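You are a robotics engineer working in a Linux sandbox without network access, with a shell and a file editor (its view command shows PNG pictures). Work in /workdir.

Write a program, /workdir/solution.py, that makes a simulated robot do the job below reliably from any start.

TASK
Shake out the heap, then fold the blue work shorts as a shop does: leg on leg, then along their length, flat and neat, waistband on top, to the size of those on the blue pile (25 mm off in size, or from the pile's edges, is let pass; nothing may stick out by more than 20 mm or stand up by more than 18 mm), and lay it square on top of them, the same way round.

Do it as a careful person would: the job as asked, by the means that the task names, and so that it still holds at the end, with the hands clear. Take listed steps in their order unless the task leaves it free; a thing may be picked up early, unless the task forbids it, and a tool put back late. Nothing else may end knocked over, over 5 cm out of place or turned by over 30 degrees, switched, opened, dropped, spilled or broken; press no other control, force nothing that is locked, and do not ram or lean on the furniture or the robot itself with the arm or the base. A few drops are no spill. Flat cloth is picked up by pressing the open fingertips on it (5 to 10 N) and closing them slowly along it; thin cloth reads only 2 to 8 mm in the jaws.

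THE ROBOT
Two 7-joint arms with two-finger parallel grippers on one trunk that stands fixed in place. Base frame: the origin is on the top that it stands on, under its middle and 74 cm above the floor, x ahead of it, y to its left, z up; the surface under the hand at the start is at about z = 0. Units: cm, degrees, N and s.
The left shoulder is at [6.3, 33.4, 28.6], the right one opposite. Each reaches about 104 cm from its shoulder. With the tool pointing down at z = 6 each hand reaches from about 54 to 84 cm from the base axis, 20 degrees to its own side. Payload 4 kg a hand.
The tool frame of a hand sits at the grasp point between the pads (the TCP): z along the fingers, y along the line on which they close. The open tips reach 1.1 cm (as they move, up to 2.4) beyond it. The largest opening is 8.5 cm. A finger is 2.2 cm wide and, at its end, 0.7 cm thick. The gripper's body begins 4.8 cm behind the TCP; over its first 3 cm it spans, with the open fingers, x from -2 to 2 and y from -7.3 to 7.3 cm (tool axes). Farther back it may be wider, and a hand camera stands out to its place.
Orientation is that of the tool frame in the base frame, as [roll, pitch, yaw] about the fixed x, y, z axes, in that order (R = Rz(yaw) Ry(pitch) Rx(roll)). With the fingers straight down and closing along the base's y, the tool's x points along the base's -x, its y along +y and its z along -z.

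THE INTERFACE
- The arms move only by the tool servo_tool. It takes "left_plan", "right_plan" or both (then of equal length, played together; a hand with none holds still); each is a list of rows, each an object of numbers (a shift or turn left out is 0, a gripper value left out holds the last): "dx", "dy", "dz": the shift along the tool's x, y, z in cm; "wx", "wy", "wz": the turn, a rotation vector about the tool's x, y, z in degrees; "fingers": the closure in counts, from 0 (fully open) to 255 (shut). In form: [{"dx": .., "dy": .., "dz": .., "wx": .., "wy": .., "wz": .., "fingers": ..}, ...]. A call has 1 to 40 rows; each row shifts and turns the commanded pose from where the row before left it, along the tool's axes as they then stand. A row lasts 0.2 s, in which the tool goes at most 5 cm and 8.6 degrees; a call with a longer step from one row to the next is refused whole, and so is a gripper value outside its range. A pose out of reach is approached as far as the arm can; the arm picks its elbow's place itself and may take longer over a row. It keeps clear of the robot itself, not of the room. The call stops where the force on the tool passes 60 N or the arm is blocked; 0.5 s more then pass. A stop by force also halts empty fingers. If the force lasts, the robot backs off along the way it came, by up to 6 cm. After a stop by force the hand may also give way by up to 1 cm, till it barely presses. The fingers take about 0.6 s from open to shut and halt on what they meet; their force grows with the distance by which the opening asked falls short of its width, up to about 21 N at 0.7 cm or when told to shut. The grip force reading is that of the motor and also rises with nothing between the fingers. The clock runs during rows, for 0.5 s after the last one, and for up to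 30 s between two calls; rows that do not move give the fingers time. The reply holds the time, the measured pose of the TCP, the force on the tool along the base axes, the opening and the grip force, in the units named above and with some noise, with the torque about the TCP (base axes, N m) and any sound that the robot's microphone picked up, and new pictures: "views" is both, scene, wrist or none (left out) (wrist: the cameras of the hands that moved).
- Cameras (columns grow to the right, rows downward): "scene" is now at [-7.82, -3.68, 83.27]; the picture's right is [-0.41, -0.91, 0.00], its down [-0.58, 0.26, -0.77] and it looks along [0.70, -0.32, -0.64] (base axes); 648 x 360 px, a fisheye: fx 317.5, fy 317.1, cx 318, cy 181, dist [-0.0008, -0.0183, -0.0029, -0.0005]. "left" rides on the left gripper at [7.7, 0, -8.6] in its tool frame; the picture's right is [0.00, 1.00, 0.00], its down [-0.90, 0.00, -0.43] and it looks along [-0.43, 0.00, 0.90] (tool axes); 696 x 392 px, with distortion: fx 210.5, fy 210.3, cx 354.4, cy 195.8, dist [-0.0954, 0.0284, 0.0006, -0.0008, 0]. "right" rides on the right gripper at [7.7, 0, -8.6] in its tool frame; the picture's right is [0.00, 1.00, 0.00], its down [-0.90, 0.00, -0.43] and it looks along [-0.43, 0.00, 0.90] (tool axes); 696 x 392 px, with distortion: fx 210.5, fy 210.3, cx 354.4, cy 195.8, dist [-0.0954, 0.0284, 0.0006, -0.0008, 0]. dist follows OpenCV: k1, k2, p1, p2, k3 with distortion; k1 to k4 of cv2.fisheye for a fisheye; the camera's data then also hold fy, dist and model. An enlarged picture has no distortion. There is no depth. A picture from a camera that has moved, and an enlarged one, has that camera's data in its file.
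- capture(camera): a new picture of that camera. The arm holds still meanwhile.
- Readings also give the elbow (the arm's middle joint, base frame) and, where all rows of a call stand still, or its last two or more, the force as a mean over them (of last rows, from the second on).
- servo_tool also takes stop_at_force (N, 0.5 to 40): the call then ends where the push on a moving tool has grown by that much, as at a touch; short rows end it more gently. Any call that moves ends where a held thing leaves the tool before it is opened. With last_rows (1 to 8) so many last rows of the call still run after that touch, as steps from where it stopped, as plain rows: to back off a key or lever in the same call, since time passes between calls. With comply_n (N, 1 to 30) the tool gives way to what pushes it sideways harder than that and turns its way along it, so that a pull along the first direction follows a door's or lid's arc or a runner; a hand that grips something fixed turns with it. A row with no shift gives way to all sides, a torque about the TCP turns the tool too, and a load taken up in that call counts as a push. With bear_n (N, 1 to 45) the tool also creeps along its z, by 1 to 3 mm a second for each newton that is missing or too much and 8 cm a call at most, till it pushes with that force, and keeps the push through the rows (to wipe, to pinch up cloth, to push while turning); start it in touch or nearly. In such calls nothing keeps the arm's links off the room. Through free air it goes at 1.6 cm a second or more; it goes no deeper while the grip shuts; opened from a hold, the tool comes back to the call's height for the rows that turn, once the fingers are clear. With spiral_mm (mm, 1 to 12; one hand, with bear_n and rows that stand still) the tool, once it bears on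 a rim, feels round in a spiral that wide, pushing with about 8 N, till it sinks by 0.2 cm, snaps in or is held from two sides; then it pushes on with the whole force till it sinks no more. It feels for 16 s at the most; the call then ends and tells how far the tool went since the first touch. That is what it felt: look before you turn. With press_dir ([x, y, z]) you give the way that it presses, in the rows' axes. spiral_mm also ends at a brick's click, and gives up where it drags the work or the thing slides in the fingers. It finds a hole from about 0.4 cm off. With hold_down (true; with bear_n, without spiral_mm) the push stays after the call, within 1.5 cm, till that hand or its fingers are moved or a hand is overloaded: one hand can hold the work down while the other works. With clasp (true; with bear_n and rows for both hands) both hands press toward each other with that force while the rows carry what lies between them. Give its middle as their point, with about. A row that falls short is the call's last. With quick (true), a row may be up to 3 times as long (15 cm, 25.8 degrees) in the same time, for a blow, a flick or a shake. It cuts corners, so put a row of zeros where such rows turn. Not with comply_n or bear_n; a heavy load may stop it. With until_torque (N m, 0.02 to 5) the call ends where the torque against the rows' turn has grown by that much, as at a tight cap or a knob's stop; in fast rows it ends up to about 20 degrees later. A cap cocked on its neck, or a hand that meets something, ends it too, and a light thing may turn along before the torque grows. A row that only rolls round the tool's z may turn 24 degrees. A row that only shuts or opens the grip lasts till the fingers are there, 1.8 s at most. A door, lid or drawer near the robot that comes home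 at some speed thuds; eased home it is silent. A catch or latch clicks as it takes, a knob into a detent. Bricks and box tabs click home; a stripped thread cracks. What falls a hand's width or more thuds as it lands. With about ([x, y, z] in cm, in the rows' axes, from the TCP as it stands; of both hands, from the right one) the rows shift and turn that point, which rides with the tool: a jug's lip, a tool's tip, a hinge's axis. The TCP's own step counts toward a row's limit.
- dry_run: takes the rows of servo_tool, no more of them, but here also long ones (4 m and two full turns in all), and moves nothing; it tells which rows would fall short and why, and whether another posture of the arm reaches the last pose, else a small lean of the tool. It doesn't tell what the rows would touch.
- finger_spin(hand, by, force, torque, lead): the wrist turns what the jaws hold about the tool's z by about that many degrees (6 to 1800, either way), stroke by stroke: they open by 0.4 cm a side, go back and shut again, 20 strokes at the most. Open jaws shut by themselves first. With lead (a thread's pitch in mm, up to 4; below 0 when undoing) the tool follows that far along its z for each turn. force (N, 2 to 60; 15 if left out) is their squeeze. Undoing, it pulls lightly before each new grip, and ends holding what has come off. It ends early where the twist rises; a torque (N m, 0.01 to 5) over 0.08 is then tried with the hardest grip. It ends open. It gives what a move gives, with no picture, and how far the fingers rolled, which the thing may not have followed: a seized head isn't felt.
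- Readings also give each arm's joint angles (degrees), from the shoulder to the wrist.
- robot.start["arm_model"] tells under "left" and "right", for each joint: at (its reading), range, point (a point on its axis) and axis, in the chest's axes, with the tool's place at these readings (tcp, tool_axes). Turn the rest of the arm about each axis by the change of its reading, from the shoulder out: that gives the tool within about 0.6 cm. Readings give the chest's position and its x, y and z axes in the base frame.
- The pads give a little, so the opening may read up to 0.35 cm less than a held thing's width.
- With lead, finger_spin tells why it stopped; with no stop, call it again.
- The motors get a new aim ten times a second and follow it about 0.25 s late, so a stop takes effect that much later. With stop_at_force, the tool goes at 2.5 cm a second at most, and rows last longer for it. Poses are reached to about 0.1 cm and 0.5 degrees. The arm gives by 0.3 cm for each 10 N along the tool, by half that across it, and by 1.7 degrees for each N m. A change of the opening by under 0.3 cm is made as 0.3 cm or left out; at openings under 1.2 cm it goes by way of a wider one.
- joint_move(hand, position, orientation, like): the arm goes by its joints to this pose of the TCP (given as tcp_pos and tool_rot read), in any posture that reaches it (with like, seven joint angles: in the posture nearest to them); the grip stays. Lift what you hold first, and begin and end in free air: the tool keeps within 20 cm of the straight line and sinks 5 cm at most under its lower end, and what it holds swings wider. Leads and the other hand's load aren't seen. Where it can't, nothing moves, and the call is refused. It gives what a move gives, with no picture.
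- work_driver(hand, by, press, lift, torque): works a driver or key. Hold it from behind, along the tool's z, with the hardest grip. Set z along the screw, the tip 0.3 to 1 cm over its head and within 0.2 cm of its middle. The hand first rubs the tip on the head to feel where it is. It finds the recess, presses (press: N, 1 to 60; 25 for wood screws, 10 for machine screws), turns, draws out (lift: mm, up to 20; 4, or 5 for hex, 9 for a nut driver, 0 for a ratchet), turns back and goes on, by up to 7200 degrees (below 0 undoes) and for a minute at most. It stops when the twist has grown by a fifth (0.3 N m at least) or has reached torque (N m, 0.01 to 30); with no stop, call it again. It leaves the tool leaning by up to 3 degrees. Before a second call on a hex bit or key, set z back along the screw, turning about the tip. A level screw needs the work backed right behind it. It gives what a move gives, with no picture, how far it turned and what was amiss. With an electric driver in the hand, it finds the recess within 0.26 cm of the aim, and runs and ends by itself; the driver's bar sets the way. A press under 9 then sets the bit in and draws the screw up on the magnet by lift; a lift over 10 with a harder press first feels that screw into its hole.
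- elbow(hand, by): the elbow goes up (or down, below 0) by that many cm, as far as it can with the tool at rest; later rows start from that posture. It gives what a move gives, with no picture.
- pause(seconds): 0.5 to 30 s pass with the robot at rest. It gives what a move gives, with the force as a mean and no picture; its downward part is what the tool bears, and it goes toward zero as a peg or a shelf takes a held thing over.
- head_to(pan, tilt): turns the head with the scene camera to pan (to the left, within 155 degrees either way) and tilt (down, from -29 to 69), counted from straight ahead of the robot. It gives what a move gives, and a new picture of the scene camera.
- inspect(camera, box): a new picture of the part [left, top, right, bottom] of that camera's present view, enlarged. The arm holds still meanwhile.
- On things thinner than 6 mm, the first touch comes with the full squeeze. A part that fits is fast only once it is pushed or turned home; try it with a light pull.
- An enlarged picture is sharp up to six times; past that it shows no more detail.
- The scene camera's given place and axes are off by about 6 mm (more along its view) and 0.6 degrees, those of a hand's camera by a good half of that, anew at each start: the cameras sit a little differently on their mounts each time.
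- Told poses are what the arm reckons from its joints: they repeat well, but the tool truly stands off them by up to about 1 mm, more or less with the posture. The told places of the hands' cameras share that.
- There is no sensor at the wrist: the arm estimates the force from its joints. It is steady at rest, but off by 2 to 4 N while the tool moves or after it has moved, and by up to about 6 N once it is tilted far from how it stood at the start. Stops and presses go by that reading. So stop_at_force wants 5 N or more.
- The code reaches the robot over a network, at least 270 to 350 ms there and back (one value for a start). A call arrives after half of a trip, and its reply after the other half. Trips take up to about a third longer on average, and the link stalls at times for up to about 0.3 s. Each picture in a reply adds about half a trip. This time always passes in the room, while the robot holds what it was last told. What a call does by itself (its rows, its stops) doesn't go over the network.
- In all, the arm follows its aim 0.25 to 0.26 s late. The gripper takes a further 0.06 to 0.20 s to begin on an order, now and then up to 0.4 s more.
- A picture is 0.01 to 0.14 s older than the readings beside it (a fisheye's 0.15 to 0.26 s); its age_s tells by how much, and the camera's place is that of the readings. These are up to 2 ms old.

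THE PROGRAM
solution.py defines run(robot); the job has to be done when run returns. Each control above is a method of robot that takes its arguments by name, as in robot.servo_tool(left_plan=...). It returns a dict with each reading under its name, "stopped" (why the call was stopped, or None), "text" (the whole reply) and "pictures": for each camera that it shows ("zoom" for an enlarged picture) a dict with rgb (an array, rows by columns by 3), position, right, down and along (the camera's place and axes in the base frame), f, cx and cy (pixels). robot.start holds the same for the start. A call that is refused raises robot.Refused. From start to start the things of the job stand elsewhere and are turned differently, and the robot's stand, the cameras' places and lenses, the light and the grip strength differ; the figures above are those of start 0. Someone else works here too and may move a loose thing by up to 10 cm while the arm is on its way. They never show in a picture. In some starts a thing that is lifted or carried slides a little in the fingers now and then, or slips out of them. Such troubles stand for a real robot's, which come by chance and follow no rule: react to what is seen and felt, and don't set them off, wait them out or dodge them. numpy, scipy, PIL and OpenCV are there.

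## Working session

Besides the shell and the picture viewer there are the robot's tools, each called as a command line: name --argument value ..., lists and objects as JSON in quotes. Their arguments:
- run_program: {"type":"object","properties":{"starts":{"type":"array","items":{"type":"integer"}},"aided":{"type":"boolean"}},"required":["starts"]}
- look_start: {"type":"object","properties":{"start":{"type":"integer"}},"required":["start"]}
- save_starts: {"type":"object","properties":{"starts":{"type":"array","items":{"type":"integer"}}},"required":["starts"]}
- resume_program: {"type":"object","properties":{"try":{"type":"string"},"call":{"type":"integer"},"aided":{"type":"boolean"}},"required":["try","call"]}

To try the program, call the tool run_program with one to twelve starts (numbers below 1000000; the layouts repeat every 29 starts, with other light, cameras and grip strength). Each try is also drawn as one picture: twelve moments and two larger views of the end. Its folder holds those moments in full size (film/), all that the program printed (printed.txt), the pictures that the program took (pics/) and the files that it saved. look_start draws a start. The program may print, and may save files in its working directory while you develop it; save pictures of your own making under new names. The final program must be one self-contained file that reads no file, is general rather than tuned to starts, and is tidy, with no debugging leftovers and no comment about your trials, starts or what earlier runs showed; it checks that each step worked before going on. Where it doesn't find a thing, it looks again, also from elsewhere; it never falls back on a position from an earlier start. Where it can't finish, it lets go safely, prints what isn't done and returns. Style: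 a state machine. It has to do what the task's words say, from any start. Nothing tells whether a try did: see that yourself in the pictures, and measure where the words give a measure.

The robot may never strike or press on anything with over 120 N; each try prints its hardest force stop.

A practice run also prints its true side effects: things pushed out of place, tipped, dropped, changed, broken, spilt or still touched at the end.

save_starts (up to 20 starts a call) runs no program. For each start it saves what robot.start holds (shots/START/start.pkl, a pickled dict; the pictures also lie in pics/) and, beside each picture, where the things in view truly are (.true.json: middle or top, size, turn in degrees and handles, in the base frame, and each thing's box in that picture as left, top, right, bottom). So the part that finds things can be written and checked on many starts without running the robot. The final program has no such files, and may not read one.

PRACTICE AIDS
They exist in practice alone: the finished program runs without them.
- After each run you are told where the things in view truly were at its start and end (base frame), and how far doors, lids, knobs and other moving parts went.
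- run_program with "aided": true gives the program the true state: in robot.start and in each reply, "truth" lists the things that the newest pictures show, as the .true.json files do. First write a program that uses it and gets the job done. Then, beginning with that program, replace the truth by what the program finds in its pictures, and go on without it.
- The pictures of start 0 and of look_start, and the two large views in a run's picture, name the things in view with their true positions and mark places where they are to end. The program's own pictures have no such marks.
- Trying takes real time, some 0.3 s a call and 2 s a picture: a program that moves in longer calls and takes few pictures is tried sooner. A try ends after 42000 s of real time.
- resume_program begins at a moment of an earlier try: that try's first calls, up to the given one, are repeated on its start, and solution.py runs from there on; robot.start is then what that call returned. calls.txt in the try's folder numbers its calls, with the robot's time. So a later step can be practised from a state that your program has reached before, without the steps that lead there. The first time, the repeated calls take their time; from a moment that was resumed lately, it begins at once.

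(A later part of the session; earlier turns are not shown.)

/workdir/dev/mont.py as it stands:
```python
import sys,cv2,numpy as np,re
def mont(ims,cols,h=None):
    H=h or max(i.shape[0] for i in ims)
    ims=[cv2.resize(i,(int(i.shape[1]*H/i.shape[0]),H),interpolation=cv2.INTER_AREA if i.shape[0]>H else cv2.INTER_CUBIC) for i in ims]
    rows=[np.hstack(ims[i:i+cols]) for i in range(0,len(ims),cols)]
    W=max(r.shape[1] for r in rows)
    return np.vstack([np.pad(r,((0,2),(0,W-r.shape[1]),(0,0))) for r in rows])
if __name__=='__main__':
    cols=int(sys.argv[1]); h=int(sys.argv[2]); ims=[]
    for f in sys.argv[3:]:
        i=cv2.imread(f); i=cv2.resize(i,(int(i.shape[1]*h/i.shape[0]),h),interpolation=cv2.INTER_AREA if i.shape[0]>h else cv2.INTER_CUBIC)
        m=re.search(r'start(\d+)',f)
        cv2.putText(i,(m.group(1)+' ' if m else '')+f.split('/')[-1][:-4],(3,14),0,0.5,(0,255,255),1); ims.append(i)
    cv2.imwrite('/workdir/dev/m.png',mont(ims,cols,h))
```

```bash
cd /workdir && cat dev/data.py dev/u1.py dev/u6.py dev/u7.py; nproc; ls runs | tail -15; cat runs/037_start24/log.txt | cut -c1-330
```

```text
"""Collects the shown views of runs with their truth, for offline tests."""
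import sys,glob,re,json,pickle,os; sys.path.insert(0,'/workdir/dev'); import cam
exec(open('/workdir/src/a_geo.py').read())
TB=pickle.load(open('/workdir/dev/tables.pkl','rb'))
def items(d):
    calls=[l.split() for l in open(d+'/calls.txt')]; calls=[(float(c[1]),c[3]) for c in calls if len(c)>3 and c[3] in('inspect','capture','head_to')]
    pics=[p for p in sorted(glob.glob(d+'/pics/*.png')) if not os.path.basename(p).startswith('000')]
    if len(pics)!=len(calls): print('mismatch',d,len(pics),len(calls)); return
    L=open(d+'/log.txt').read().split('\n'); err=np.zeros(6); pile=None; tone=None; spot={}
    for i,l in enumerate(L):
        if l.startswith('calib'):
            err=np.array(l.split('[')[1].split(']')[0].split(),float); wood,tone=tones(corrected(fix(cam.load(pics[0])),err))
        if l.startswith('pile ') and float(l.split()[1])<0.16: pile=(np.array(l.split('[')[1].split(']')[0].split(),float),float(l.split()[-1]))
        if l.startswith('show ') and L[i+1].startswith('   T'):
            t=float(re.search(r' t ([\d.]+)',l).group(1)); k=next((j for j,c in enumerate(calls) if c[0]>t),None)
            if k is None: continue
            H={h:np.array(json.loads(p)) for h,p in re.findall(r'\| ([lr]) (\[[^]]*\]) F',l)}; W=re.findall(r' w([\d.]+) J',l)
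            C=np.array(json.loads(L[i+1][5:].split(' neck')[0])); N=np.array(json.loads(L[i+1].split('neck ')[1].split(' top')[0]))
            yield dict(run=d.split('/')[-1],tag=l.split()[1],t=t,file=pics[k],err=err,tone=tone,wood=wood,pile=pile,poses={'left':H['l'],'right':H['r']},w=list(map(float,W)),C=C,neck=N,start=int(d.split('start')[-1]))
def fix(p):
    for k in('position','right','down','along'): p[k]=np.array(p[k])
    return p
def pic(it):
    p=fix(cam.load(it['file'])); return corrected(p,it['err']) if ('zoom' in it['file'] or 'scene' in it['file']) else p
if __name__=='__main__':
    D=[it for r in sys.argv[1:] for d in sorted(glob.glob(f'/workdir/runs/{r}_start*')) for it in items(d)]
    pickle.dump(D,open('/workdir/dev/data.pkl','wb')); import collections; print(collections.Counter(i['tag'] for i in D))
import sys; sys.path.insert(0,'/workdir/dev'); exec(open('/workdir/dev/data.py').read().split("if __name__")[0]); from mont import mont
D=pickle.load(open('/workdir/dev/data.pkl','rb')); N=['H0','H1','W0','W1']
def held(it): return [N[dist(it['C'],it['poses'][h][:3]).argmin()]+'+%d'%dist(it['C'],it['poses'][h][:3]).min() for h in HANDS]
def top(it,mid,H=45,res=0.3):
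    p=pic(it); xs=np.arange(H,-H,-res); G=np.stack(np.meshgrid(mid[0]+xs,mid[1]+xs,indexing='ij'),-1)
    im,ok=sample(p,p['rgb'],lifted(G,0.5)); im=np.clip(im*(125/np.median(im[ok])),0,255).astype('u1')[...,::-1].copy()
    c=lambda q:(int((mid[1]+H-q[1])/res),int((mid[0]+H-q[0])/res))
    for i,q in enumerate(it['C']): cv2.circle(im,c(q),2,(0,0,255) if i<2 else (0,255,255),-1)
    return im,c
if __name__=='__main__':
  ims=[]
  for k,it in enumerate(D):
    if it['tag'] in('pair','apex') and it['run'][:3] in sys.argv[2:]:
        h=held(it); kind=''.join(sorted(x[0] for x in h))
        if kind!=sys.argv[1]: continue
        im,c=top(it,it['C'][:,:2].mean(0)*0.5+it['C'][2:,:2].mean(0)*0.5,40,0.3); cv2.putText(im,'%d %s %s %s'%(k,it['run'].replace('_start','/'),it['tag'][0],' '.join(h)),(2,12),0,0.42,(0,255,255),1); ims.append(im)
  cv2.imwrite('/workdir/dev/m.png',mont(ims,7)); print(len(ims))
exec(open('/workdir/dev/u1.py').read().split("if __name__=='__main__':\n  ims")[0])
from scipy.ndimage import gaussian_filter1d, median_filter
exec(open('/workdir/src/b_arms.py').read())
def log(*a): pass
exec(open('/workdir/dev/eye2.py').read())
def limbs_of(it):
    rods=[]
    for h in HANDS:
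        P=it['poses'][h]; ax=tool_axes(P); tcp=P[:3]-TIP*ax[:,2]; palm=tcp-9*ax[:,2]
        rods+=[(tcp-18*ax[:,2],palm,5.5),(palm,palm+7*ax[:,0],4),(palm,tcp,3)]
    return rods
def pile_of(it):
    sh=placed(FOLDED,*it['pile']); return grown(filled(sh)|filled(cast({'position':[-8,0,82]},lifted(sh,3.2),0)),1.5)
if __name__=='__main__':
  for k,it in enumerate(D):
    if it['tag'] not in ('pair','apex','open'): continue
    p=pic(it); v=View(p,it['tone'],0.5,limbs_of(it)); m=binary_fill_holes(blobs(opened(v.cloth,0.75),25)[0])
    ax=bearing(it['poses']['left'][:2]-it['poses']['right'][:2])-90 if it['tag']!='open' else bearing(it['C'][:2,:2].mean(0)-it['C'][2:,:2].mean(0))
    ig=pile_of(it)|grown(v.covered,2)
    if it['tag']!='open': ig|=local(GRID,(it['poses']['left'][:2]+it['poses']['right'][:2])/2,ax)[...,0]>-10
    b=Band(v,m,ig,ax)
    s='%3d %-12s %-5s %-16s len %4.1f'%(k,it['run'],it['tag'],' '.join(held(it)) if it['tag']!='open' else '',b.length)
    if b.length>8:
        e=[dist(it['C'][2:,:2],b.corners[h]).min() for h in HANDS]
        s+=' ang %3.0f width %.1f sharp %s gaps %s err %s %s'%(wrap(b.angle-ax),b.width,np.round(list(b.cover.values()),2),np.round(b.gaps,1),np.round(e,1),'GOOD' if max(e)<2 else '')+(' whole' if b.whole else '')
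    if b.length>8: print(s)
exec(open('/workdir/dev/u6.py').read().split("if __name__=='__main__':\n  for k")[0])
class Spot:
    def __init__(s,o,a): s.origin,s.angle,s.way=o,a,heading(a)
for k,it in enumerate(D):
    if it['tag'] in('halved','final','placed'):
        p=pic(it)
        if it['tag']=='halved':
            l=[l for l in open('/workdir/runs/'+it['run']+'/log.txt') if l.startswith('halved')][0]; o=np.array(l.split('[')[1].split(']')[0].split(),float); sp=Spot(o,float(l.split(']')[1].split()[0])); z=0.8
        else: sp=Spot(placed((-15.2,13.7),*it['pile']),it['pile'][1]-90); z=4.6
        print(k,it['run'],it['tag'],np.round(seam_line(View(p,it['tone'],z,[]),sp),3))
    if it['tag']=='open':
        p=pic(it); v=View(p,it['tone'],0.5,limbs_of(it)); m=binary_fill_holes(blobs(opened(v.cloth,0.75),25)[0])
        b=Band(v,m,pile_of(it),bearing(it['C'][:2,:2].mean(0)-it['C'][2:,:2].mean(0)))
        if b.length<20: continue
        edge=np.median([local(GRID[m],b.middle,b.angle)[abs(local(GRID[m],b.middle,b.angle)[:,1]-x)<0.25,0].min() for x in (-3,0,3)])
        g=Gap(v,Spot(placed((edge,0),b.middle,b.angle),b.angle)); print(k,it['run'],'edge %.1f'%edge,g.rows[[0,-12,-1]].round(1).tolist() if len(g.rows)>12 else len(g.rows),np.round(g.ends,1).tolist())
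2
035_start5
035_start8
036_start2
037_start0
037_start1
037_start13
037_start14
037_start16
037_start18
037_start19
037_start2
037_start23
037_start24
037_start4
037_start5
VAR {'limit': 200, 'slack': 2.5, 'wend': 1.5, 'wsweep': 0.0, 'nopen': 4.5, 'hstretch': 0.7, 'htilt': 1.0, 'hend': 1.3, 'hsweep': 4.5, 'hfit': 0.25, 'fopen': 6.0, 'fback': 2.6, 'fend': 1.8, 'fsweep': 0}
== look_round
calib 4 [-0.53  0.29 -0.61 -0.05  0.41  0.3 ]
pile 0.078 [52.7 23. ] 107.5
pile 0.097 [52.8 22.5] 107.3
plan left ([29.0, -26.0], 80.0, 2.2) ([36.0, -3.0], -40.0, 2.0) ([66.0, 2.0], 45.0, 2.2) ([29.0, 0.0], -15.0, 3.1) ([20.0, -14.0], -25.0, 0.5)
== take_heap
show heap t 23.8 cpu 61 | l [40.1,55.9,25.9,-0.1,-0.0,-0.3] F[1,-1,0] w8.52 J[-40,16,-8,92,2,72,32] | r [40.0,-56.0,26.0,-0.3,-0.3,0.3] F[0,-2,0] w8.47 J[-40,16,-8,92,2,72,32]
   T [[56.7, -15.3, 0.1], [58.6, -26.3, 0.1], [56.3, -27.9, 2.6], [52.4, -14.9, 0.4]] neck [60.6, -27.8, 4.5] top 9.5 open 0.2 box [[68.2, -34.6], [67.2, -9.9], [51.7, -7.2], [52.5, -31.7]]
pinch t 44.3 cpu 438 | l [40.0,55.9,25.9,-0.1,-0.0,-0.3] F[1,-2,1] w8.52 J[-40,16,-8,92,2,72,32] | r [67.1,-32.5,0.5,0.5,0.3,-0.1] F[0,0,7] w0.79 J[-3,57,-6,68,7,55,-4]
== take_tail
hang L 60.2 t 53.1 cpu 684 | l [40.0,56.0,26.0,0.3,-0.0,0.2] F[1,-2,1] w8.52 J[-40,16,-7,93,2,72,32] | r [36.6,-3.1,78.4,44.7,39.6,39.3] F[0,2,-3] w0.67 J[6,-2,-32,34,-6,92,2]
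   T [[33.7, -2.3, 21.7], [39.2, -11.3, 50.1], [31.6, -9.5, 71.7], [39.3, 4.1, 40.8]] neck [32.7, 3.5, 58.2] top 82.4 open 0.1 box [[49.0, -2.0], [39.2, 5.2], [29.4, -3.4], [40.0, -12.7]]
show tail t 58.2 cpu 839 | l [40.0,56.0,26.0,0.3,-0.0,0.2] F[0,-2,1] w8.52 J[-40,16,-7,93,2,72,32] | r [78.5,-38.2,33.5,44.4,22.0,-1.3] F[-1,0,-2] w0.65 J[-12,46,-26,35,22,80,41]
   T [[54.7, -26.0, 0.1], [73.4, -47.6, 6.9], [71.3, -45.2, 31.0], [69.4, -27.9, 1.5]] neck [68.3, -35.0, 14.6] top 37.5 open 0.19 box [[80.3, -37.2], [54.7, -19.2], [52.2, -22.1], [75.6, -49.1]]
pinch t 70.3 cpu 1206 | l [55.2,-21.7,0.2,-52.2,4.2,-5.1] F[0,-1,8] w0.77 J[44,72,-16,36,16,67,-1] | r [78.5,-38.3,33.4,44.4,22.0,-1.3] F[-1,-1,-2] w0.65 J[-12,46,-26,35,22,79,41]
== take_tail
hang L 64.5 t 81.9 cpu 1526 | l [28.8,-25.5,79.0,-68.6,25.3,-64.2] F[-1,2,-3] w0.65 J[55,13,-24,36,13,64,-4] | r [40.0,-55.9,26.0,-0.2,0.1,0.1] F[-1,0,0] w4.97 J[-47,16,-17,92,5,72,29]
   T [[30.2, -26.0, 76.5], [32.3, -27.3, 18.7], [28.5, -34.7, 23.2], [41.6, -28.8, 48.3]] neck [30.8, -23.1, 37.3] top 81.4 open 0.1 box [[42.3, -28.0], [34.9, -21.1], [14.4, -31.0], [19.3, -35.9]]
show tail t 87.4 cpu 1667 | l [38.7,28.5,37.6,-68.9,0.3,-0.2] F[0,-1,-1] w0.6 J[9,2,2,88,0,90,62] | r [40.0,-55.9,26.0,-0.1,0.1,0.1] F[-1,0,0] w4.97 J[-47,16,-17,92,5,72,29]
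   T [[39.1, 29.2, 33.4], [40.0, 0.8, 0.2], [30.9, -5.1, 0.9], [44.5, 27.4, 3.4]] neck [38.2, 10.6, 2.9] top 40.3 open 0.26 box [[47.3, 27.2], [34.0, 30.6], [19.4, 5.9], [30.9, -5.1]]
pinch t 96.8 cpu 1949 | l [38.6,28.6,37.5,-68.9,0.3,-0.2] F[-1,-1,0] w0.6 J[9,2,2,88,0,90,62] | r [31.5,-2.3,0.3,81.4,0.3,0.2] F[0,0,8] w0.48 J[30,42,-30,115,39,32,-5]
== lay_pair
span 56.3
waist width 37.6 angle 4
  edge [-5.5 -5.1 -2.4  7.7  8.8] rough 4.24
show apex t 113.0 cpu 2447 | l [47.3,20.6,10.0,45.0,0.1,-0.2] F[0,-3,1] w0.41 J[10,30,-9,105,6,46,-67] | r [85.5,-17.3,10.0,44.9,20.3,4.3] F[-2,1,0] w0.48 J[9,66,-8,34,8,60,31]
   T [[48.0, 19.3, 6.3], [53.5, -34.3, 1.4], [83.2, -19.4, 10.4], [60.6, -6.5, 0.2]] neck [77.1, -10.3, 1.3] top 13.0 open 0.52 box [[87.4, -15.1], [49.7, 22.5], [45.7, 18.9], [53.5, -34.3]]
pinch t 122.7 cpu 2691 | l [47.3,20.8,10.0,45.1,0.1,0.1] F[-1,-2,0] w0.41 J[10,30,-9,105,6,46,-67] | r [55.3,-32.1,0.2,61.6,0.9,-0.0] F[1,-1,7] w0.24 J[-6,46,-11,97,13,37,49]
== lay_pair
span 58.0
waist width 36.0 angle 34
  edge [-1.1 -1.1 -0.6  0.   0.4] rough 0.28
show pair t 139.1 cpu 3056 | l [46.9,20.9,9.9,45.0,0.2,-0.2] F[0,-3,0] w0.36 J[16,29,0,106,0,45,-61] | r [86.0,-18.0,10.1,44.8,21.3,4.3] F[-2,-1,0] w0.24 J[10,65,-2,35,1,58,34]
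   T [[46.7, 19.3, 7.1], [84.2, -19.5, 10.7], [50.2, -32.6, 0.8], [29.4, -1.8, 1.3]] neck [38.9, -17.4, 0.5] top 12.8 open 0.64 box [[87.8, -17.9], [45.9, 23.3], [29.3, -1.8], [50.2, -32.6]]
== lay_open
pinch t 155.0 cpu 3502 | l [33.2,-2.6,0.4,-55.7,-0.1,0.1] F[-1,-2,7] w0.53 J[39,44,-20,105,24,36,-18] | r [51.3,-29.0,0.3,124.7,0.3,-0.1] F[1,0,7] w0.67 J[-7,44,-17,104,21,35,101]
whang t 161.8 cpu 3719 | l [78.6,3.6,52.7,-105.1,45.2,-18.2] F[-1,-2,0] w0.48 J[14,37,-26,33,22,64,76] | r [70.2,-28.2,52.6,74.9,31.6,2.2] F[0,2,0] w0.65 J[1,28,-9,34,6,87,69]
   T [[85.6, 6.5, 9.6], [74.3, -31.7, 8.3], [69.1, -30.5, 51.9], [78.0, 5.6, 50.8]] neck [72.2, -11.2, 52.2] top 54.6 open 0.11 box [[88.2, 8.1], [78.3, 6.6], [67.8, -30.6], [75.3, -34.1]]
== check_open
waist width 37.2 angle -15
  edge [-1.6 -1.5 -1.2 -0.4 -0.2] rough 0.23
show open t 172.8 cpu 3940 | l [40.0,55.8,26.2,-0.2,0.0,0.2] F[0,-3,1] w4.03 J[-32,15,3,93,-1,72,35] | r [40.1,-56.0,26.0,-0.1,-0.1,-0.1] F[0,0,0] w4.03 J[-12,16,30,93,-8,72,43]
   T [[77.3, 14.9, 2.1], [63.8, -38.0, 1.5], [22.4, -17.8, 0.8], [32.2, 18.8, 0.8]] neck [26.7, 1.2, 0.2] top 4.7 open 0.9 box [[77.8, 16.1], [32.2, 18.8], [22.4, -17.8], [63.8, -38.0]]
gap -1.3496317501956447 [[24.2, 0.5, 1.2], [27.2, -1.0, 3.0], [30.2, -1.5, 3.2], [33.2, -2.0, 3.2], [36.2, -2.2, 3.2], [39.2, -2.2, 3.2], [42.2, -3.0, 3.2]] [[42.5, -3.0, 4.0]]
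== lay_halved
pinch t 182.9 cpu 4074 | l [40.0,55.8,26.2,-0.2,0.0,0.2] F[0,-3,0] w4.03 J[-32,15,3,93,-1,72,35] | r [60.0,-7.0,0.2,-14.8,0.1,0.4] F[0,-1,7] w2.76 J[36,56,21,72,-22,55,-26]
pinch t 193.2 cpu 4250 | l [28.9,0.7,0.3,-14.5,0.3,-0.2] F[0,-1,8] w0.91 J[46,38,-12,116,16,27,-56] | r [66.5,-8.7,0.3,-14.7,0.5,0.3] F[0,0,7] w0.36 J[30,63,22,57,-22,64,-25]
hhang t 198.2 cpu 4385 | l [31.5,6.5,37.6,-25.4,-0.1,0.4] F[-1,-2,-1] w0.91 J[34,8,-15,81,2,92,-23] | r [68.6,-10.7,37.6,-25.8,15.4,5.5] F[0,0,-2] w0.36 J[24,40,15,35,-11,90,-41]
   T [[74.3, -10.7, 14.4], [73.1, -15.6, 13.2], [30.6, 5.0, 19.5], [31.6, 7.6, 20.7]] neck [29.4, 7.8, 39.1] top 39.3 open 0.13 box [[74.3, -9.7], [29.4, 7.8], [29.2, 7.0], [72.3, -16.0]]
== check_halved
halved 0.068 [ 20.8 -14.2] -27.3 area 1162.375
show halved t 207.5 cpu 4569 | l [39.9,56.1,26.1,0.2,0.3,-0.3] F[0,-2,0] w3.53 J[-27,15,10,93,-3,72,38] | r [40.0,-55.9,26.1,0.1,-0.4,-0.0] F[0,0,0] w3.48 J[-28,15,8,93,-2,72,36]
   T [[73.2, -12.2, 2.7], [74.9, -11.2, 0.2], [28.9, 2.0, 0.9], [28.8, 1.5, 3.4]] neck [18.9, -13.5, 1.7] top 4.1 open 0.48 box [[74.9, -10.5], [28.9, 2.0], [18.9, -13.5], [61.2, -33.4]]
pile 0.099 [52.8 22.6] 107.2
== lay_on_pile
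fold {'left': np.float64(26.791331582105947), 'right': np.float64(0.27783620611653576)} [45.76413493 28.42814294] 0.05144654490172536
pinch t 217.9 cpu 4719 | l [54.9,-4.9,0.6,59.3,0.1,0.0] F[-1,-2,10] w0.77 J[47,58,20,66,-20,59,-85] | r [44.1,-23.5,0.5,59.9,0.5,0.1] F[-1,1,10] w0.65 J[5,38,-12,117,18,26,29]
fhang t 223.9 cpu 4894 | l [26.6,26.4,36.6,103.3,-0.3,0.1] F[0,-4,-1] w0.65 J[55,-16,26,103,7,92,-134] | r [32.0,5.1,36.6,103.3,-0.2,-0.0] F[-1,1,0] w0.6 J[38,23,-30,65,11,95,38]
   T [[30.2, 30.0, 19.8], [25.4, 30.1, 17.4], [27.2, 19.5, 12.5], [25.1, 19.6, 13.3]] neck [28.3, 2.0, 12.2] top 39.3 open 0.09 box [[35.8, 7.1], [29.0, 31.8], [24.8, 29.6], [28.3, 2.0]]
show placed t 235.2 cpu 5126 | l [39.8,55.9,26.0,0.1,0.4,0.9] F[1,-3,-1] w3.48 J[-57,17,-30,93,10,71,24] | r [40.3,-56.0,26.1,0.2,0.1,-0.2] F[0,0,0] w3.53 J[-42,16,-11,92,3,72,31]
   T [[46.0, 34.1, 3.4], [42.3, 34.1, 5.1], [38.8, 22.5, 4.5], [39.3, 23.1, 6.1]] neck [42.1, 5.4, 5.7] top 7.2 open 0.3 box [[68.1, 11.6], [60.7, 39.0], [42.7, 34.9], [42.3, 5.2]]
FINAL placed own [[13.0, 3.1], [14.1, 6.7], [4.1, 13.4], [4.5, 12.8], [-13.2, 15.4]] z [3.4, 5.1, 4.5, 6.1] top 7.2 quad [[-15.0, -11.3], [13.4, -12.4], [14.8, 6.0], [-13.5, 15.2]]
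== pat_flat
show final t 256.9 cpu 5255 | l [39.8,56.0,26.1,0.5,0.0,-0.2] F[0,-2,-1] w3.48 J[-51,17,-22,92,6,72,28] | r [40.1,-55.9,26.1,0.1,0.0,-0.0] F[-1,0,0] w3.53 J[-37,16,-4,92,1,72,33]
   T [[46.0, 34.2, 3.4], [42.2, 34.1, 5.0], [38.4, 22.5, 3.9], [39.1, 23.1, 5.4]] neck [42.1, 5.5, 5.7] top 6.5 open 0.31 box [[68.6, 11.5], [62.9, 38.1], [42.6, 35.0], [42.3, 5.3]]
FINAL final own [[13.1, 3.1], [14.2, 6.7], [4.2, 13.8], [4.6, 13.0], [-13.1, 15.3]] z [3.4, 5.0, 3.9, 5.4] top 6.5 quad [[-15.2, -11.8], [11.8, -14.2], [14.9, 6.1], [-13.4, 15.2]]
```

```bash
cd /workdir && python3 dev/mont.py 5 330 runs/037_start24/v*.jpg; ls runs/037_start24; python3 dev/brief.py 037 | cut -c1-900; tail -3 runs/037_start24/calls.txt
```

```text
calls.txt
film
film.png
log.txt
pics
printed.txt
solution.py
v01_heap.jpg
v02_tail.jpg
v03_tail.jpg
v04_apex.jpg
v05_pair.jpg
v06_whang.jpg
v07_open.jpg
v08_hhang.jpg
v09_halved.jpg
v10_fhang.jpg
v11_placed.jpg
v12_final.jpg
## 0 L62.3@59 r:W0+10/0.65 trueL59 | L65.0@87 l:H0+2/0.8 trueL60 | s57.0 | apex@118 l:H0+3/0.68 r:H1+5/0.59 | pair 22.49043536204752 [ 71.  -22.5] 20.0 0.027633657850895464 | s57.2 | apex@134 l:H0+3/0.65 r:H1+5/0.59 | L68.0@148 r:H1+6/0.59 trueL62 | s56.4 | apex@176 l:H0+3/0.71 r:H1+5/0.48 | pair 22.106956860845663 [ 71.  -22.5] 20.0 0.027633657850895464 | s56.8 | apex@192 l:H0+3/0.68 r:H1+5/0.48 | L62.5@205 l:H0+3/0.68 trueL62 | SHORT 9.8 time: 218.1 | left_tcp_pos: [48.02, 26.02, 37.94] | left_tool_rot | SHORT 8.6 time: 219.2 | left_tcp_pos: [48.02, 26.02, 37.95] | left_tool_rot | SHORT 8.0 time: 220.2 | left_tcp_pos: [48.02, 26.03, 37.94] | left_tool_rot | SHORT 7.5 time: 221.2 | left_tcp_pos: [48.02, 26.03, 37.94] | left_tool_rot | SETBACK an arm can't get where it should
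## 1 L57.1@52 r:W1+10/0.54 trueL60 | L65.6@81 l:H1+2/0.65 trueL68 | s57.9 | apex@113 l:H1+2/0.48 r:H0+4/0.71 | SHORT 11.4 time: 119.8 | left_tcp_pos: [43.33, -14.27, 13.93] | left_tool_r | SETBACK a move was stopped: stopped in row 2 (left hand): the arm was block | L60.5@135 r:H0+4/0.71 trueL58 | L60.0@163 l:H1+2/0.88 trueL62 | s57.2 | apex@196 l:H1+2/0.85 r:H0+3/0.41
## 2 L61.0@54 r:W0+12/0.43 trueL62 | L68.6@85 l:H0+1/0.32 trueL69 | s58.0 | apex@119 l:H0+1/0.32 r:H1+2/0.49 | s41.8 | apex@147 l:H0+1/0.32 r:W1+3/0.49 | s58.0 | pair@176 l:H0+1/0.32 r:H1+1/0.43 | whang@197 l:W1+9/0.35 r:W0+2/0.65 | SHORT 19.4 time: 202.4 | left_tcp_pos: [49.5, 20.7, 14.02] | left_tool_rot: | SHORT 19.3 time: 203.4 | left_tcp_pos: [49.57, 20.82, 13.98] | left_tool_ro | SHORT 19.3 time: 204.5 | left_tcp_pos: [48.24, 21.89, 11.77] | left_tool_ro | SHORT 19.2 time: 205.5 | left_tcp_pos: [47.62, 22.41, 10.65] | left_tool_ro | SETBACK an arm can't get where it should
## 4 L53.8@53 l:W1+2/0.68 trueL53 | L60.0@79 r:H1+3/0.93 trueL56 | s53.8 | apex@113 l:H0+3/0.35 r:H1+3/0.88 | s41.5 | apex@144 l:H0+3/0.35 r:W1+3/0.53 | SHORT 18.4 time: 150.8 | left_tcp_pos: [47.93, -12.0, 13.99] | left_tool_ro | SHORT 18.2 time: 152.7 | left_tcp_pos: [47.79, -12.21, 13.99] | left_tool_r | SHORT 18.2 time: 153.9 | left_tcp_pos: [47.79, -12.2, 13.99] | left_tool_ro | SHORT 18.2 time: 155.0 | left_tcp_pos: [47.79, -12.2, 13.99] | left_tool_ro | SETBACK an arm can't get where it should | L58.5@167 r:W1+3/0.53 trueL62 | L60.8@197 l:H1+4/0.55 trueL62
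## 5 L56.7@52 r:W1+8/0.48 trueL59 | L62.7@78 l:H1+3/0.44 trueL65 | s57.8 | apex@110 l:H1+3/0.4 r:H0+1/0.4 | s57.7 | apex@136 l:H1+3/0.4 r:W1+4/0.32 | s57.9 | pair@159 l:H1+3/0.4 r:H0+2/0.68 | whang@181 l:W0+2/1.0 r:W1+3/0.64 | open@194 open0.82 top4.6 | hhang@219 l:W0+17/0.52 r:H0+25/0.36 | halved@228 open0.49 top3.3 | fhang@246 l:H1+18/0.4 r:W1+28/0.72 | FINAL placed own [[-8.8,18.8],[13.6,4.9],[2.6,13.4],[-4.4,16.5],[-15.9,13.7]] z [1.1,4.8,3.8,4.8] top 6.3 quad [[13,-11.7],[13.5,5.2],[-17.5,13.7],[-15.6,-12.5]] | FINAL final own [[-8.7,18.7],[13.6,4.9],[2.5,13.8],[-4.6,16.5],[-16.4,13.7]] z [1.1,4.8,3.4,4.7] top 6.1 quad [[13,-11.8],[13.6,5.1],[-18,13.7],[-15.4,-12.9]]
## 13 L55.9@53 r:W1+8/0.55 trueL60 | L66.5@85 l:H1+2/0.7 trueL67 | s57.8 | pair@121 l:H1+2/0.44 r:H0+4/0.52 | whang@139 l:W0+6/0.22 r:W1+2/0.37 | open@152 open0.81 top5.9 | whang@173 l:W0+5/0.37 r:W1+3/0.81 | open@185 open0.76 top5.0 | SETBACK the waistband doesn't lie straight
## 14 L52.7@48 l:W1+3/0.68 trueL56 | L64.0@73 r:H1+1/0.36 trueL67 | s57.7 | apex@101 l:H0+2/0.84 r:H1+1/0.36 | pair 17.50089283436705 [71.  -7.5] 40.0 0.6121130075323239 | s57.8 | apex@117 l:H0+2/0.84 r:H1+1/0.36 | s43.1 | apex@142 l:W0+3/0.52 r:H1+1/0.32 | s57.9 | apex@168 l:W0+3/0.52 r:H0+3/0.8 | s58.0 | pair@198 l:H1+1/0.6 r:H0+3/0.8 | whang@221 l:W0+3/0.48 r:W1+2/0.4 | open@233 open0.85 top7.7 | hhang@263 l:W1+17/0.52 r:H0+24/0.44 | halved@273 open0.51 top3.2 | fhang@290 l:H1+17/0.48 r:W1+28/0.68 | FINAL placed own [[11.5,7.5],[15,3.5],[4.7,13.5],[1.4,14.2],[-13.4,14.3]] z [3.6,3.7,4.9,4.5] top 6.9 quad [[-15.5,-11.5],[14,-12.2],[15.1,4.7],[-13.6,14.3]] | FINAL final own [[11.5,7.5],[15.3,3.4],[4.7,13.7],[1.4,14.3],[-13.6,14.2]] z [3.5,3.9,4.2,4] top 6.2 quad [[-15.7,-11.5],[12.9,-13.5],[15.2,4.6],[-14.1,14.3]]
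## 16 L61.7@55 r:W0+11/0.59 trueL60 | L65.2@83 l:H0+2/0.69 trueL61 | s55.8 | apex@115 l:H0+3/0.63 r:W0+3/0.43 | s58.0 | pair@145 l:H0+3/0.59 r:H1+1/0.36 | whang@161 l:W1+3/0.96 r:W0+2/0.49 | open@172 open0.86 top5.5 | hhang@203 l:W0+18/0.76 r:H0+23/0.33 | halved@212 open0.48 top6.2 | fhang@232 l:H0+16/0.69 r:W1+27/0.49 | FINAL placed own [[12.9,2.4],[13.9,6.5],[3.5,14.4],[4.3,11.7],[-14.5,14.8]] z [3.3,4.8,4.5,4.8] top 8.7 quad [[-15.6,-9.9],[12.7,-12.6],[15.2,6.2],[-14.7,14.8]] | FINAL final own [[13.3,2.4],[14,6.6],[3.5,14.6],[4.4,11.5],[-14.8,14.9]] z [3.3,4.7,4.2,4.6] top 8.5 quad [[-15.6,-10.6],[12.6,-12.9],[15.3,6.1],[-14.8,14.9]]
## 18 L54.4@51 r:W1+7/0.48 trueL59 | L65.3@79 l:H1+3/0.52 trueL64 | s57.7 | pair@112 l:H1+4/0.52 r:H0+3/0.36 | whang@133 l:W0+2/0.64 r:W1+1/0.52 | open@144 open0.77 top4.4 | hhang@175 l:W0+17/0.52 r:H0+25/0.28 | halved@185 open0.52 top4.2 | fhang@202 l:H1+3/0.36 r:W1+22/0.52 | FINAL placed own [[-10.5,17.9],[18.2,-14],[-12,17.6],[-9.2,11],[-21.8,5.7]] z [0.2,1.1,3.6,5.6] top 10.4 quad [[18.3,-14.1],[17.7,-5.7],[-11.1,18.8],[-22.2,3.8]] | FINAL final own [[-10.5,17.9],[18.3,-14],[-12.3,17.9],[-9.2,11.2],[-22.3,6]] z [0.2,1.1,3.3,5.3] top 10.3 quad [[18.4,-14],[17.7,-5.6],[-11,19],[-22.9,5.5]]
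## 19 L58.3@67 l:W0+14/0.43 trueL63 | L64.0@93 r:H0+2/0.37 trueL68 | s57.9 | apex@125 l:H1+2/0.78 r:H0+2/0.37 | s41.1 | apex@148 l:W1+3/0.53 r:H0+2/0.31 | s54.5 | apex@176 l:H1+9/0.68 r:H0+2/0.31 | SHORT 14.1 time: 181.8 | left_tcp_pos: [81.35, 44.46, 12.37] | left_tool_ro | SHORT 14.1 time: 183.0 | left_tcp_pos: [81.38, 44.4, 12.35] | left_tool_rot | SHORT 14.1 time: 184.1 | left_tcp_pos: [81.38, 44.4, 12.36] | left_tool_rot | SHORT 14.1 time: 185.2 | left_tcp_pos: [81.38, 44.4, 12.36] | left_tool_rot | SETBACK an arm can't get where it should | L56.2@197 l:H1+9/0.68 trueL53
## 23 L53.5@49 l:W1+2/0.83 trueL51 | L60.0@77 r:H1+7/0.95 trueL57 | s49.1 | apex@107 l:W1+4/0.77 r:H1+8/0.92 | s46.2 | apex@136 l:W1+4/0.77 r:W0+15/0.32 | pair 15.20279579551077 [71. -9.] 40.0 1.1975805148634848 | s46.7 | apex@150 l:W1+4/0.77 r:W0+15/0.32 | L62.8@164 r:H1+19/0.32 trueL52 | s48.1 | apex@195 l:W1+3/0.8 r:H1+17/0.32
## 24 L60.2@53 r:W0+11/0.67 trueL60 | L64.5@81 l:H0+3/0.65 trueL63 | s56.3 | apex@113 l:H0+4/0.41 r:W0+3/0.48 | s58.0 | pair@139 l:H0+3/0.36 r:H1+2/0.24 | whang@161 l:W1+3/0.48 r:W0+3/0.65 | open@172 open0.9 top4.7 | hhang@198 l:W1+17/0.91 r:H0+24/0.36 | halved@207 open0.48 top4.1 | fhang@223 l:H0+18/0.65 r:W1+28/0.6 | FINAL placed own [[13,3.1],[14.1,6.7],[4.1,13.4],[4.5,12.8],[-13.2,15.4]] z [3.4,5.1,4.5,6.1] top 7.2 quad [[-15,-11.3],[13.4,-12.4],[14.8,6],[-13.5,15.2]] | FINAL final own [[13.1,3.1],[14.2,6.7],[4.2,13.8],[4.6,13],[-13.1,15.3]] z [3.4,5,3.9,5.4] top 6.5 quad [[-15.2,-11.8],[11.8,-14.2],[14.9,6.1],[-13.4,15.2]]
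83 253.2 s servo_tool
84 256.9 s servo_tool
85 257.3 s inspect
```

View /workdir/dev/m.png

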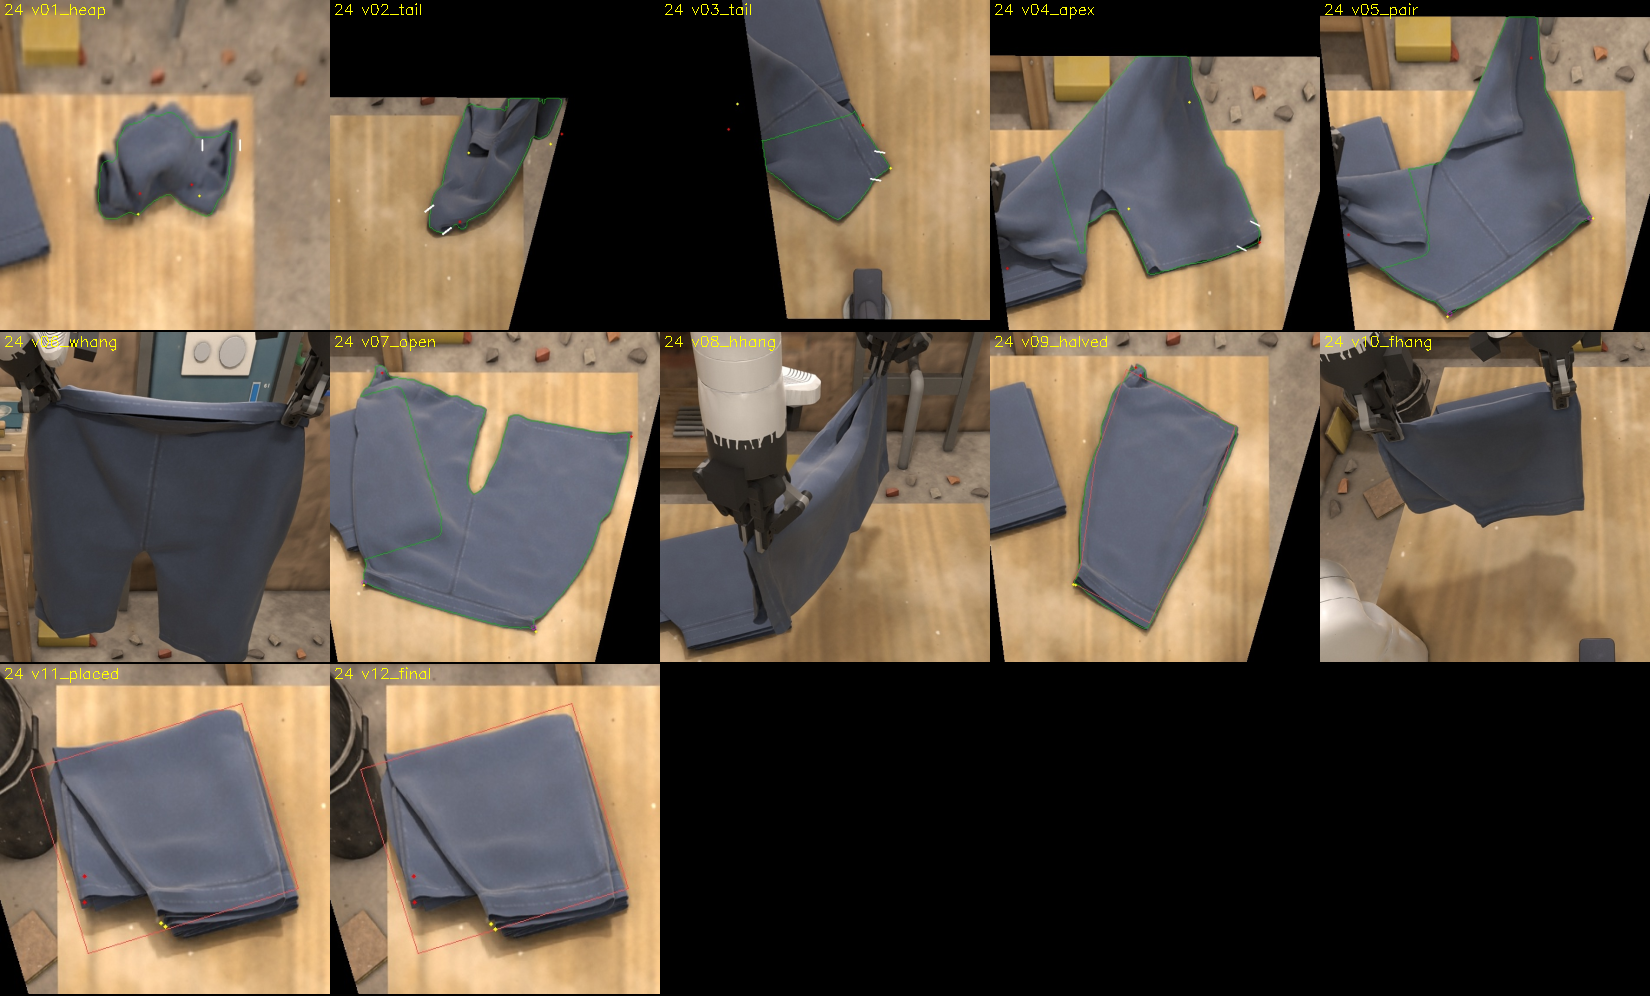

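```bash
cd /workdir && for s in 5 14 16 18 24; do echo "## $s"; grep -E '^(gap|pinch|hhang|halved|fold|fhang)' runs/037_start$s/log.txt | sed -n '/^gap/,$p' | sed -E 's/ J\[[^]]*\]//g; s/cpu [0-9]+//' | cut -c1-260; done; python3 dev/mont.py 5 330 $(for s in 5 14 16 18 24; do ls runs/037_start$s/v*_open.jpg | tail -1; done) $(for s in 5 14 16 18 24; do ls runs/037_start$s/v*_hhang.jpg; done) $(for s in 5 14 16 18 24; do ls runs/037_start$s/v*_halved.jpg; done)
```

```text
## 5
gap -1.5836856306330789 [[25.5, -1.0, 0.5], [28.5, -2.5, 2.0], [31.5, -2.8, 2.8], [34.5, -3.0, 3.2], [37.5, -3.2, 3.8], [40.5, -3.8, 3.8]] [[42.2, -3.8, 4.0]]
pinch t 204.7  | l [39.9,56.1,26.0,0.0,-0.3,-0.2] F[-2,2,0] w4.0 | r [51.7,-15.6,0.2,-47.2,0.3,0.1] F[-1,0,7] w2.48
pinch t 214.0  | l [29.2,9.0,0.4,-47.3,0.2,-0.1] F[-1,0,7] w0.96 | r [55.2,-19.4,0.4,-47.8,0.1,0.1] F[1,1,7] w0.36
hhang t 219.3  | l [39.1,7.3,37.8,-44.6,0.1,0.2] F[0,1,-1] w0.52 | r [68.1,-21.4,37.4,-45.2,11.5,2.1] F[-2,3,-2] w0.36
halved 0.098 [21.8 -7. ] -47.1 area 1194.8125
fold {'left': np.float64(26.159045680066235), 'right': np.float64(0.1721061445498545)} [46.27108234 29.23730627] 0.029553374607163986
pinch t 241.1  | l [57.8,-10.5,0.5,41.1,0.4,-0.2] F[-1,3,8] w1.2 | r [41.2,-24.6,0.5,41.4,0.3,-0.4] F[2,0,10] w1.08
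fhang t 246.6  | l [40.4,36.6,36.4,78.1,-0.2,-0.1] F[-2,-3,0] w0.4 | r [35.7,14.6,36.9,78.3,0.0,1.1] F[2,5,-2] w0.72
## 14
gap -0.6977655307877855 [[25.8, -0.2, 1.5], [28.8, -2.0, 2.8], [31.8, -2.5, 3.0], [34.8, -3.0, 3.5], [37.8, -3.2, 3.2], [40.8, -3.5, 3.5]] [[42.8, -4.0, 3.5]]
pinch t 243.1  | l [39.8,55.9,26.1,0.1,0.2,0.3] F[0,-1,-1] w3.96 | r [59.0,-3.2,0.2,-4.4,0.3,0.2] F[2,-1,6] w2.44
pinch t 257.4  | l [26.8,-1.2,0.4,-4.1,-0.0,-0.3] F[0,1,7] w0.8 | r [65.2,-3.7,0.2,-4.1,0.3,0.1] F[2,-1,7] w0.44
hhang t 263.7  | l [31.3,6.6,37.7,-25.3,-0.1,0.0] F[0,0,-1] w0.52 | r [68.5,-10.8,37.3,-25.3,15.9,5.4] F[-1,-2,-2] w0.44
halved 0.102 [ 20.3 -14.5] -26.2 area 1211.1875
fold {'left': np.float64(27.773245289491943), 'right': np.float64(-0.17766040418738985)} [45.77900152 29.21591145] 0.030869400217994326
pinch t 284.9  | l [54.9,-4.3,0.4,62.2,0.1,-0.4] F[-2,0,10] w0.52 | r [43.6,-24.8,0.5,62.2,0.4,0.0] F[-1,0,8] w0.76
fhang t 290.1  | l [28.2,29.7,36.7,99.5,-0.1,0.5] F[1,0,-2] w0.48 | r [32.0,6.4,36.7,99.5,-0.3,-0.0] F[1,0,-2] w0.68
## 16
gap -1.2102598906417417 [[27.2, -0.5, 0.8], [30.2, -2.2, 2.2], [33.2, -3.0, 2.8], [36.2, -3.8, 3.0], [39.2, -4.5, 3.2]] [[41.2, -6.2, 3.5]]
pinch t 182.8  | l [40.1,55.9,25.8,-0.0,-0.1,0.2] F[0,0,0] w3.96 | r [60.4,-2.3,0.2,-4.5,0.2,0.4] F[-2,-1,7] w2.31
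pinch t 198.0  | l [26.8,0.6,0.3,-4.5,0.1,-0.4] F[-1,1,7] w0.79 | r [64.2,-2.7,0.3,-4.8,0.2,0.5] F[-1,3,7] w0.33
hhang t 203.0  | l [31.8,6.2,37.8,-24.6,0.2,0.1] F[4,-2,-1] w0.76 | r [68.3,-10.5,37.4,-24.4,14.7,5.2] F[-3,0,-1] w0.33
halved 0.081 [ 22.9 -13.3] -28.1 area 1141.3125
fold {'left': np.float64(26.39389312825808), 'right': np.float64(1.1979547757277365)} [44.56858071 28.00907773] 0.06653063767416756
pinch t 227.5  | l [57.5,-4.7,0.6,58.0,0.3,0.1] F[1,0,9] w0.76 | r [46.1,-22.1,0.5,58.0,0.5,0.0] F[0,-1,12] w0.53
fhang t 232.7  | l [32.2,33.5,36.4,90.6,-0.4,0.1] F[0,-4,-1] w0.69 | r [32.0,11.3,36.7,90.3,-0.3,-0.0] F[-1,2,-1] w0.49
## 18
gap -1.1603605696436388 [[25.0, -1.2, -0.5], [28.0, -3.5, 1.8], [31.0, -4.0, 2.2], [34.0, -4.2, 2.5], [37.0, -4.5, 2.8], [40.0, -5.0, 3.0], [43.0, -5.5, 3.2]] [[43.5, -6.0, 3.5]]
pinch t 154.9  | l [40.1,55.8,26.1,-0.2,0.0,0.1] F[1,-1,0] w4.0 | r [57.2,-7.0,0.2,-5.6,0.1,0.1] F[0,0,6] w2.36
pinch t 170.4  | l [28.1,-3.3,0.4,-5.3,0.2,0.3] F[2,-1,7] w0.56 | r [67.4,-7.9,0.2,-5.0,0.0,0.1] F[0,1,7] w0.36
hhang t 175.5  | l [35.9,4.4,37.6,-28.4,-0.1,-0.0] F[1,-2,-1] w0.52 | r [71.8,-16.6,37.7,-28.5,18.4,4.3] F[0,1,2] w0.28
halved 0.199 [24.4 -9.5] -38.8 area 1236.0
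fold {'left': np.float64(34.00460213191914), 'right': np.float64(2.4628673659903395)} [48.11440765 29.29268903] 0.025734172839218715
pinch t 196.8  | l [61.7,-0.7,0.3,49.6,0.2,-0.1] F[3,-1,9] w0.36 | r [44.0,-21.1,0.4,49.9,0.1,-0.3] F[0,-1,8] w0.68
fhang t 202.8  | l [29.4,34.4,36.6,94.6,-0.4,0.1] F[2,-1,-1] w0.36 | r [31.6,7.1,36.8,95.0,-0.3,0.1] F[-1,1,0] w0.52
## 24
gap -1.3496317501956447 [[24.2, 0.5, 1.2], [27.2, -1.0, 3.0], [30.2, -1.5, 3.2], [33.2, -2.0, 3.2], [36.2, -2.2, 3.2], [39.2, -2.2, 3.2], [42.2, -3.0, 3.2]] [[42.5, -3.0, 4.0]]
pinch t 182.9  | l [40.0,55.8,26.2,-0.2,0.0,0.2] F[0,-3,0] w4.03 | r [60.0,-7.0,0.2,-14.8,0.1,0.4] F[0,-1,7] w2.76
pinch t 193.2  | l [28.9,0.7,0.3,-14.5,0.3,-0.2] F[0,-1,8] w0.91 | r [66.5,-8.7,0.3,-14.7,0.5,0.3] F[0,0,7] w0.36
hhang t 198.2  | l [31.5,6.5,37.6,-25.4,-0.1,0.4] F[-1,-2,-1] w0.91 | r [68.6,-10.7,37.6,-25.8,15.4,5.5] F[0,0,-2] w0.36
halved 0.068 [ 20.8 -14.2] -27.3 area 1162.375
fold {'left': np.float64(26.791331582105947), 'right': np.float64(0.27783620611653576)} [45.76413493 28.42814294] 0.05144654490172536
pinch t 217.9  | l [54.9,-4.9,0.6,59.3,0.1,0.0] F[-1,-2,10] w0.77 | r [44.1,-23.5,0.5,59.9,0.5,0.1] F[-1,1,10] w0.65
fhang t 223.9  | l [26.6,26.4,36.6,103.3,-0.3,0.1] F[0,-4,-1] w0.65 | r [32.0,5.1,36.6,103.3,-0.2,-0.0] F[-1,1,0] w0.6
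```

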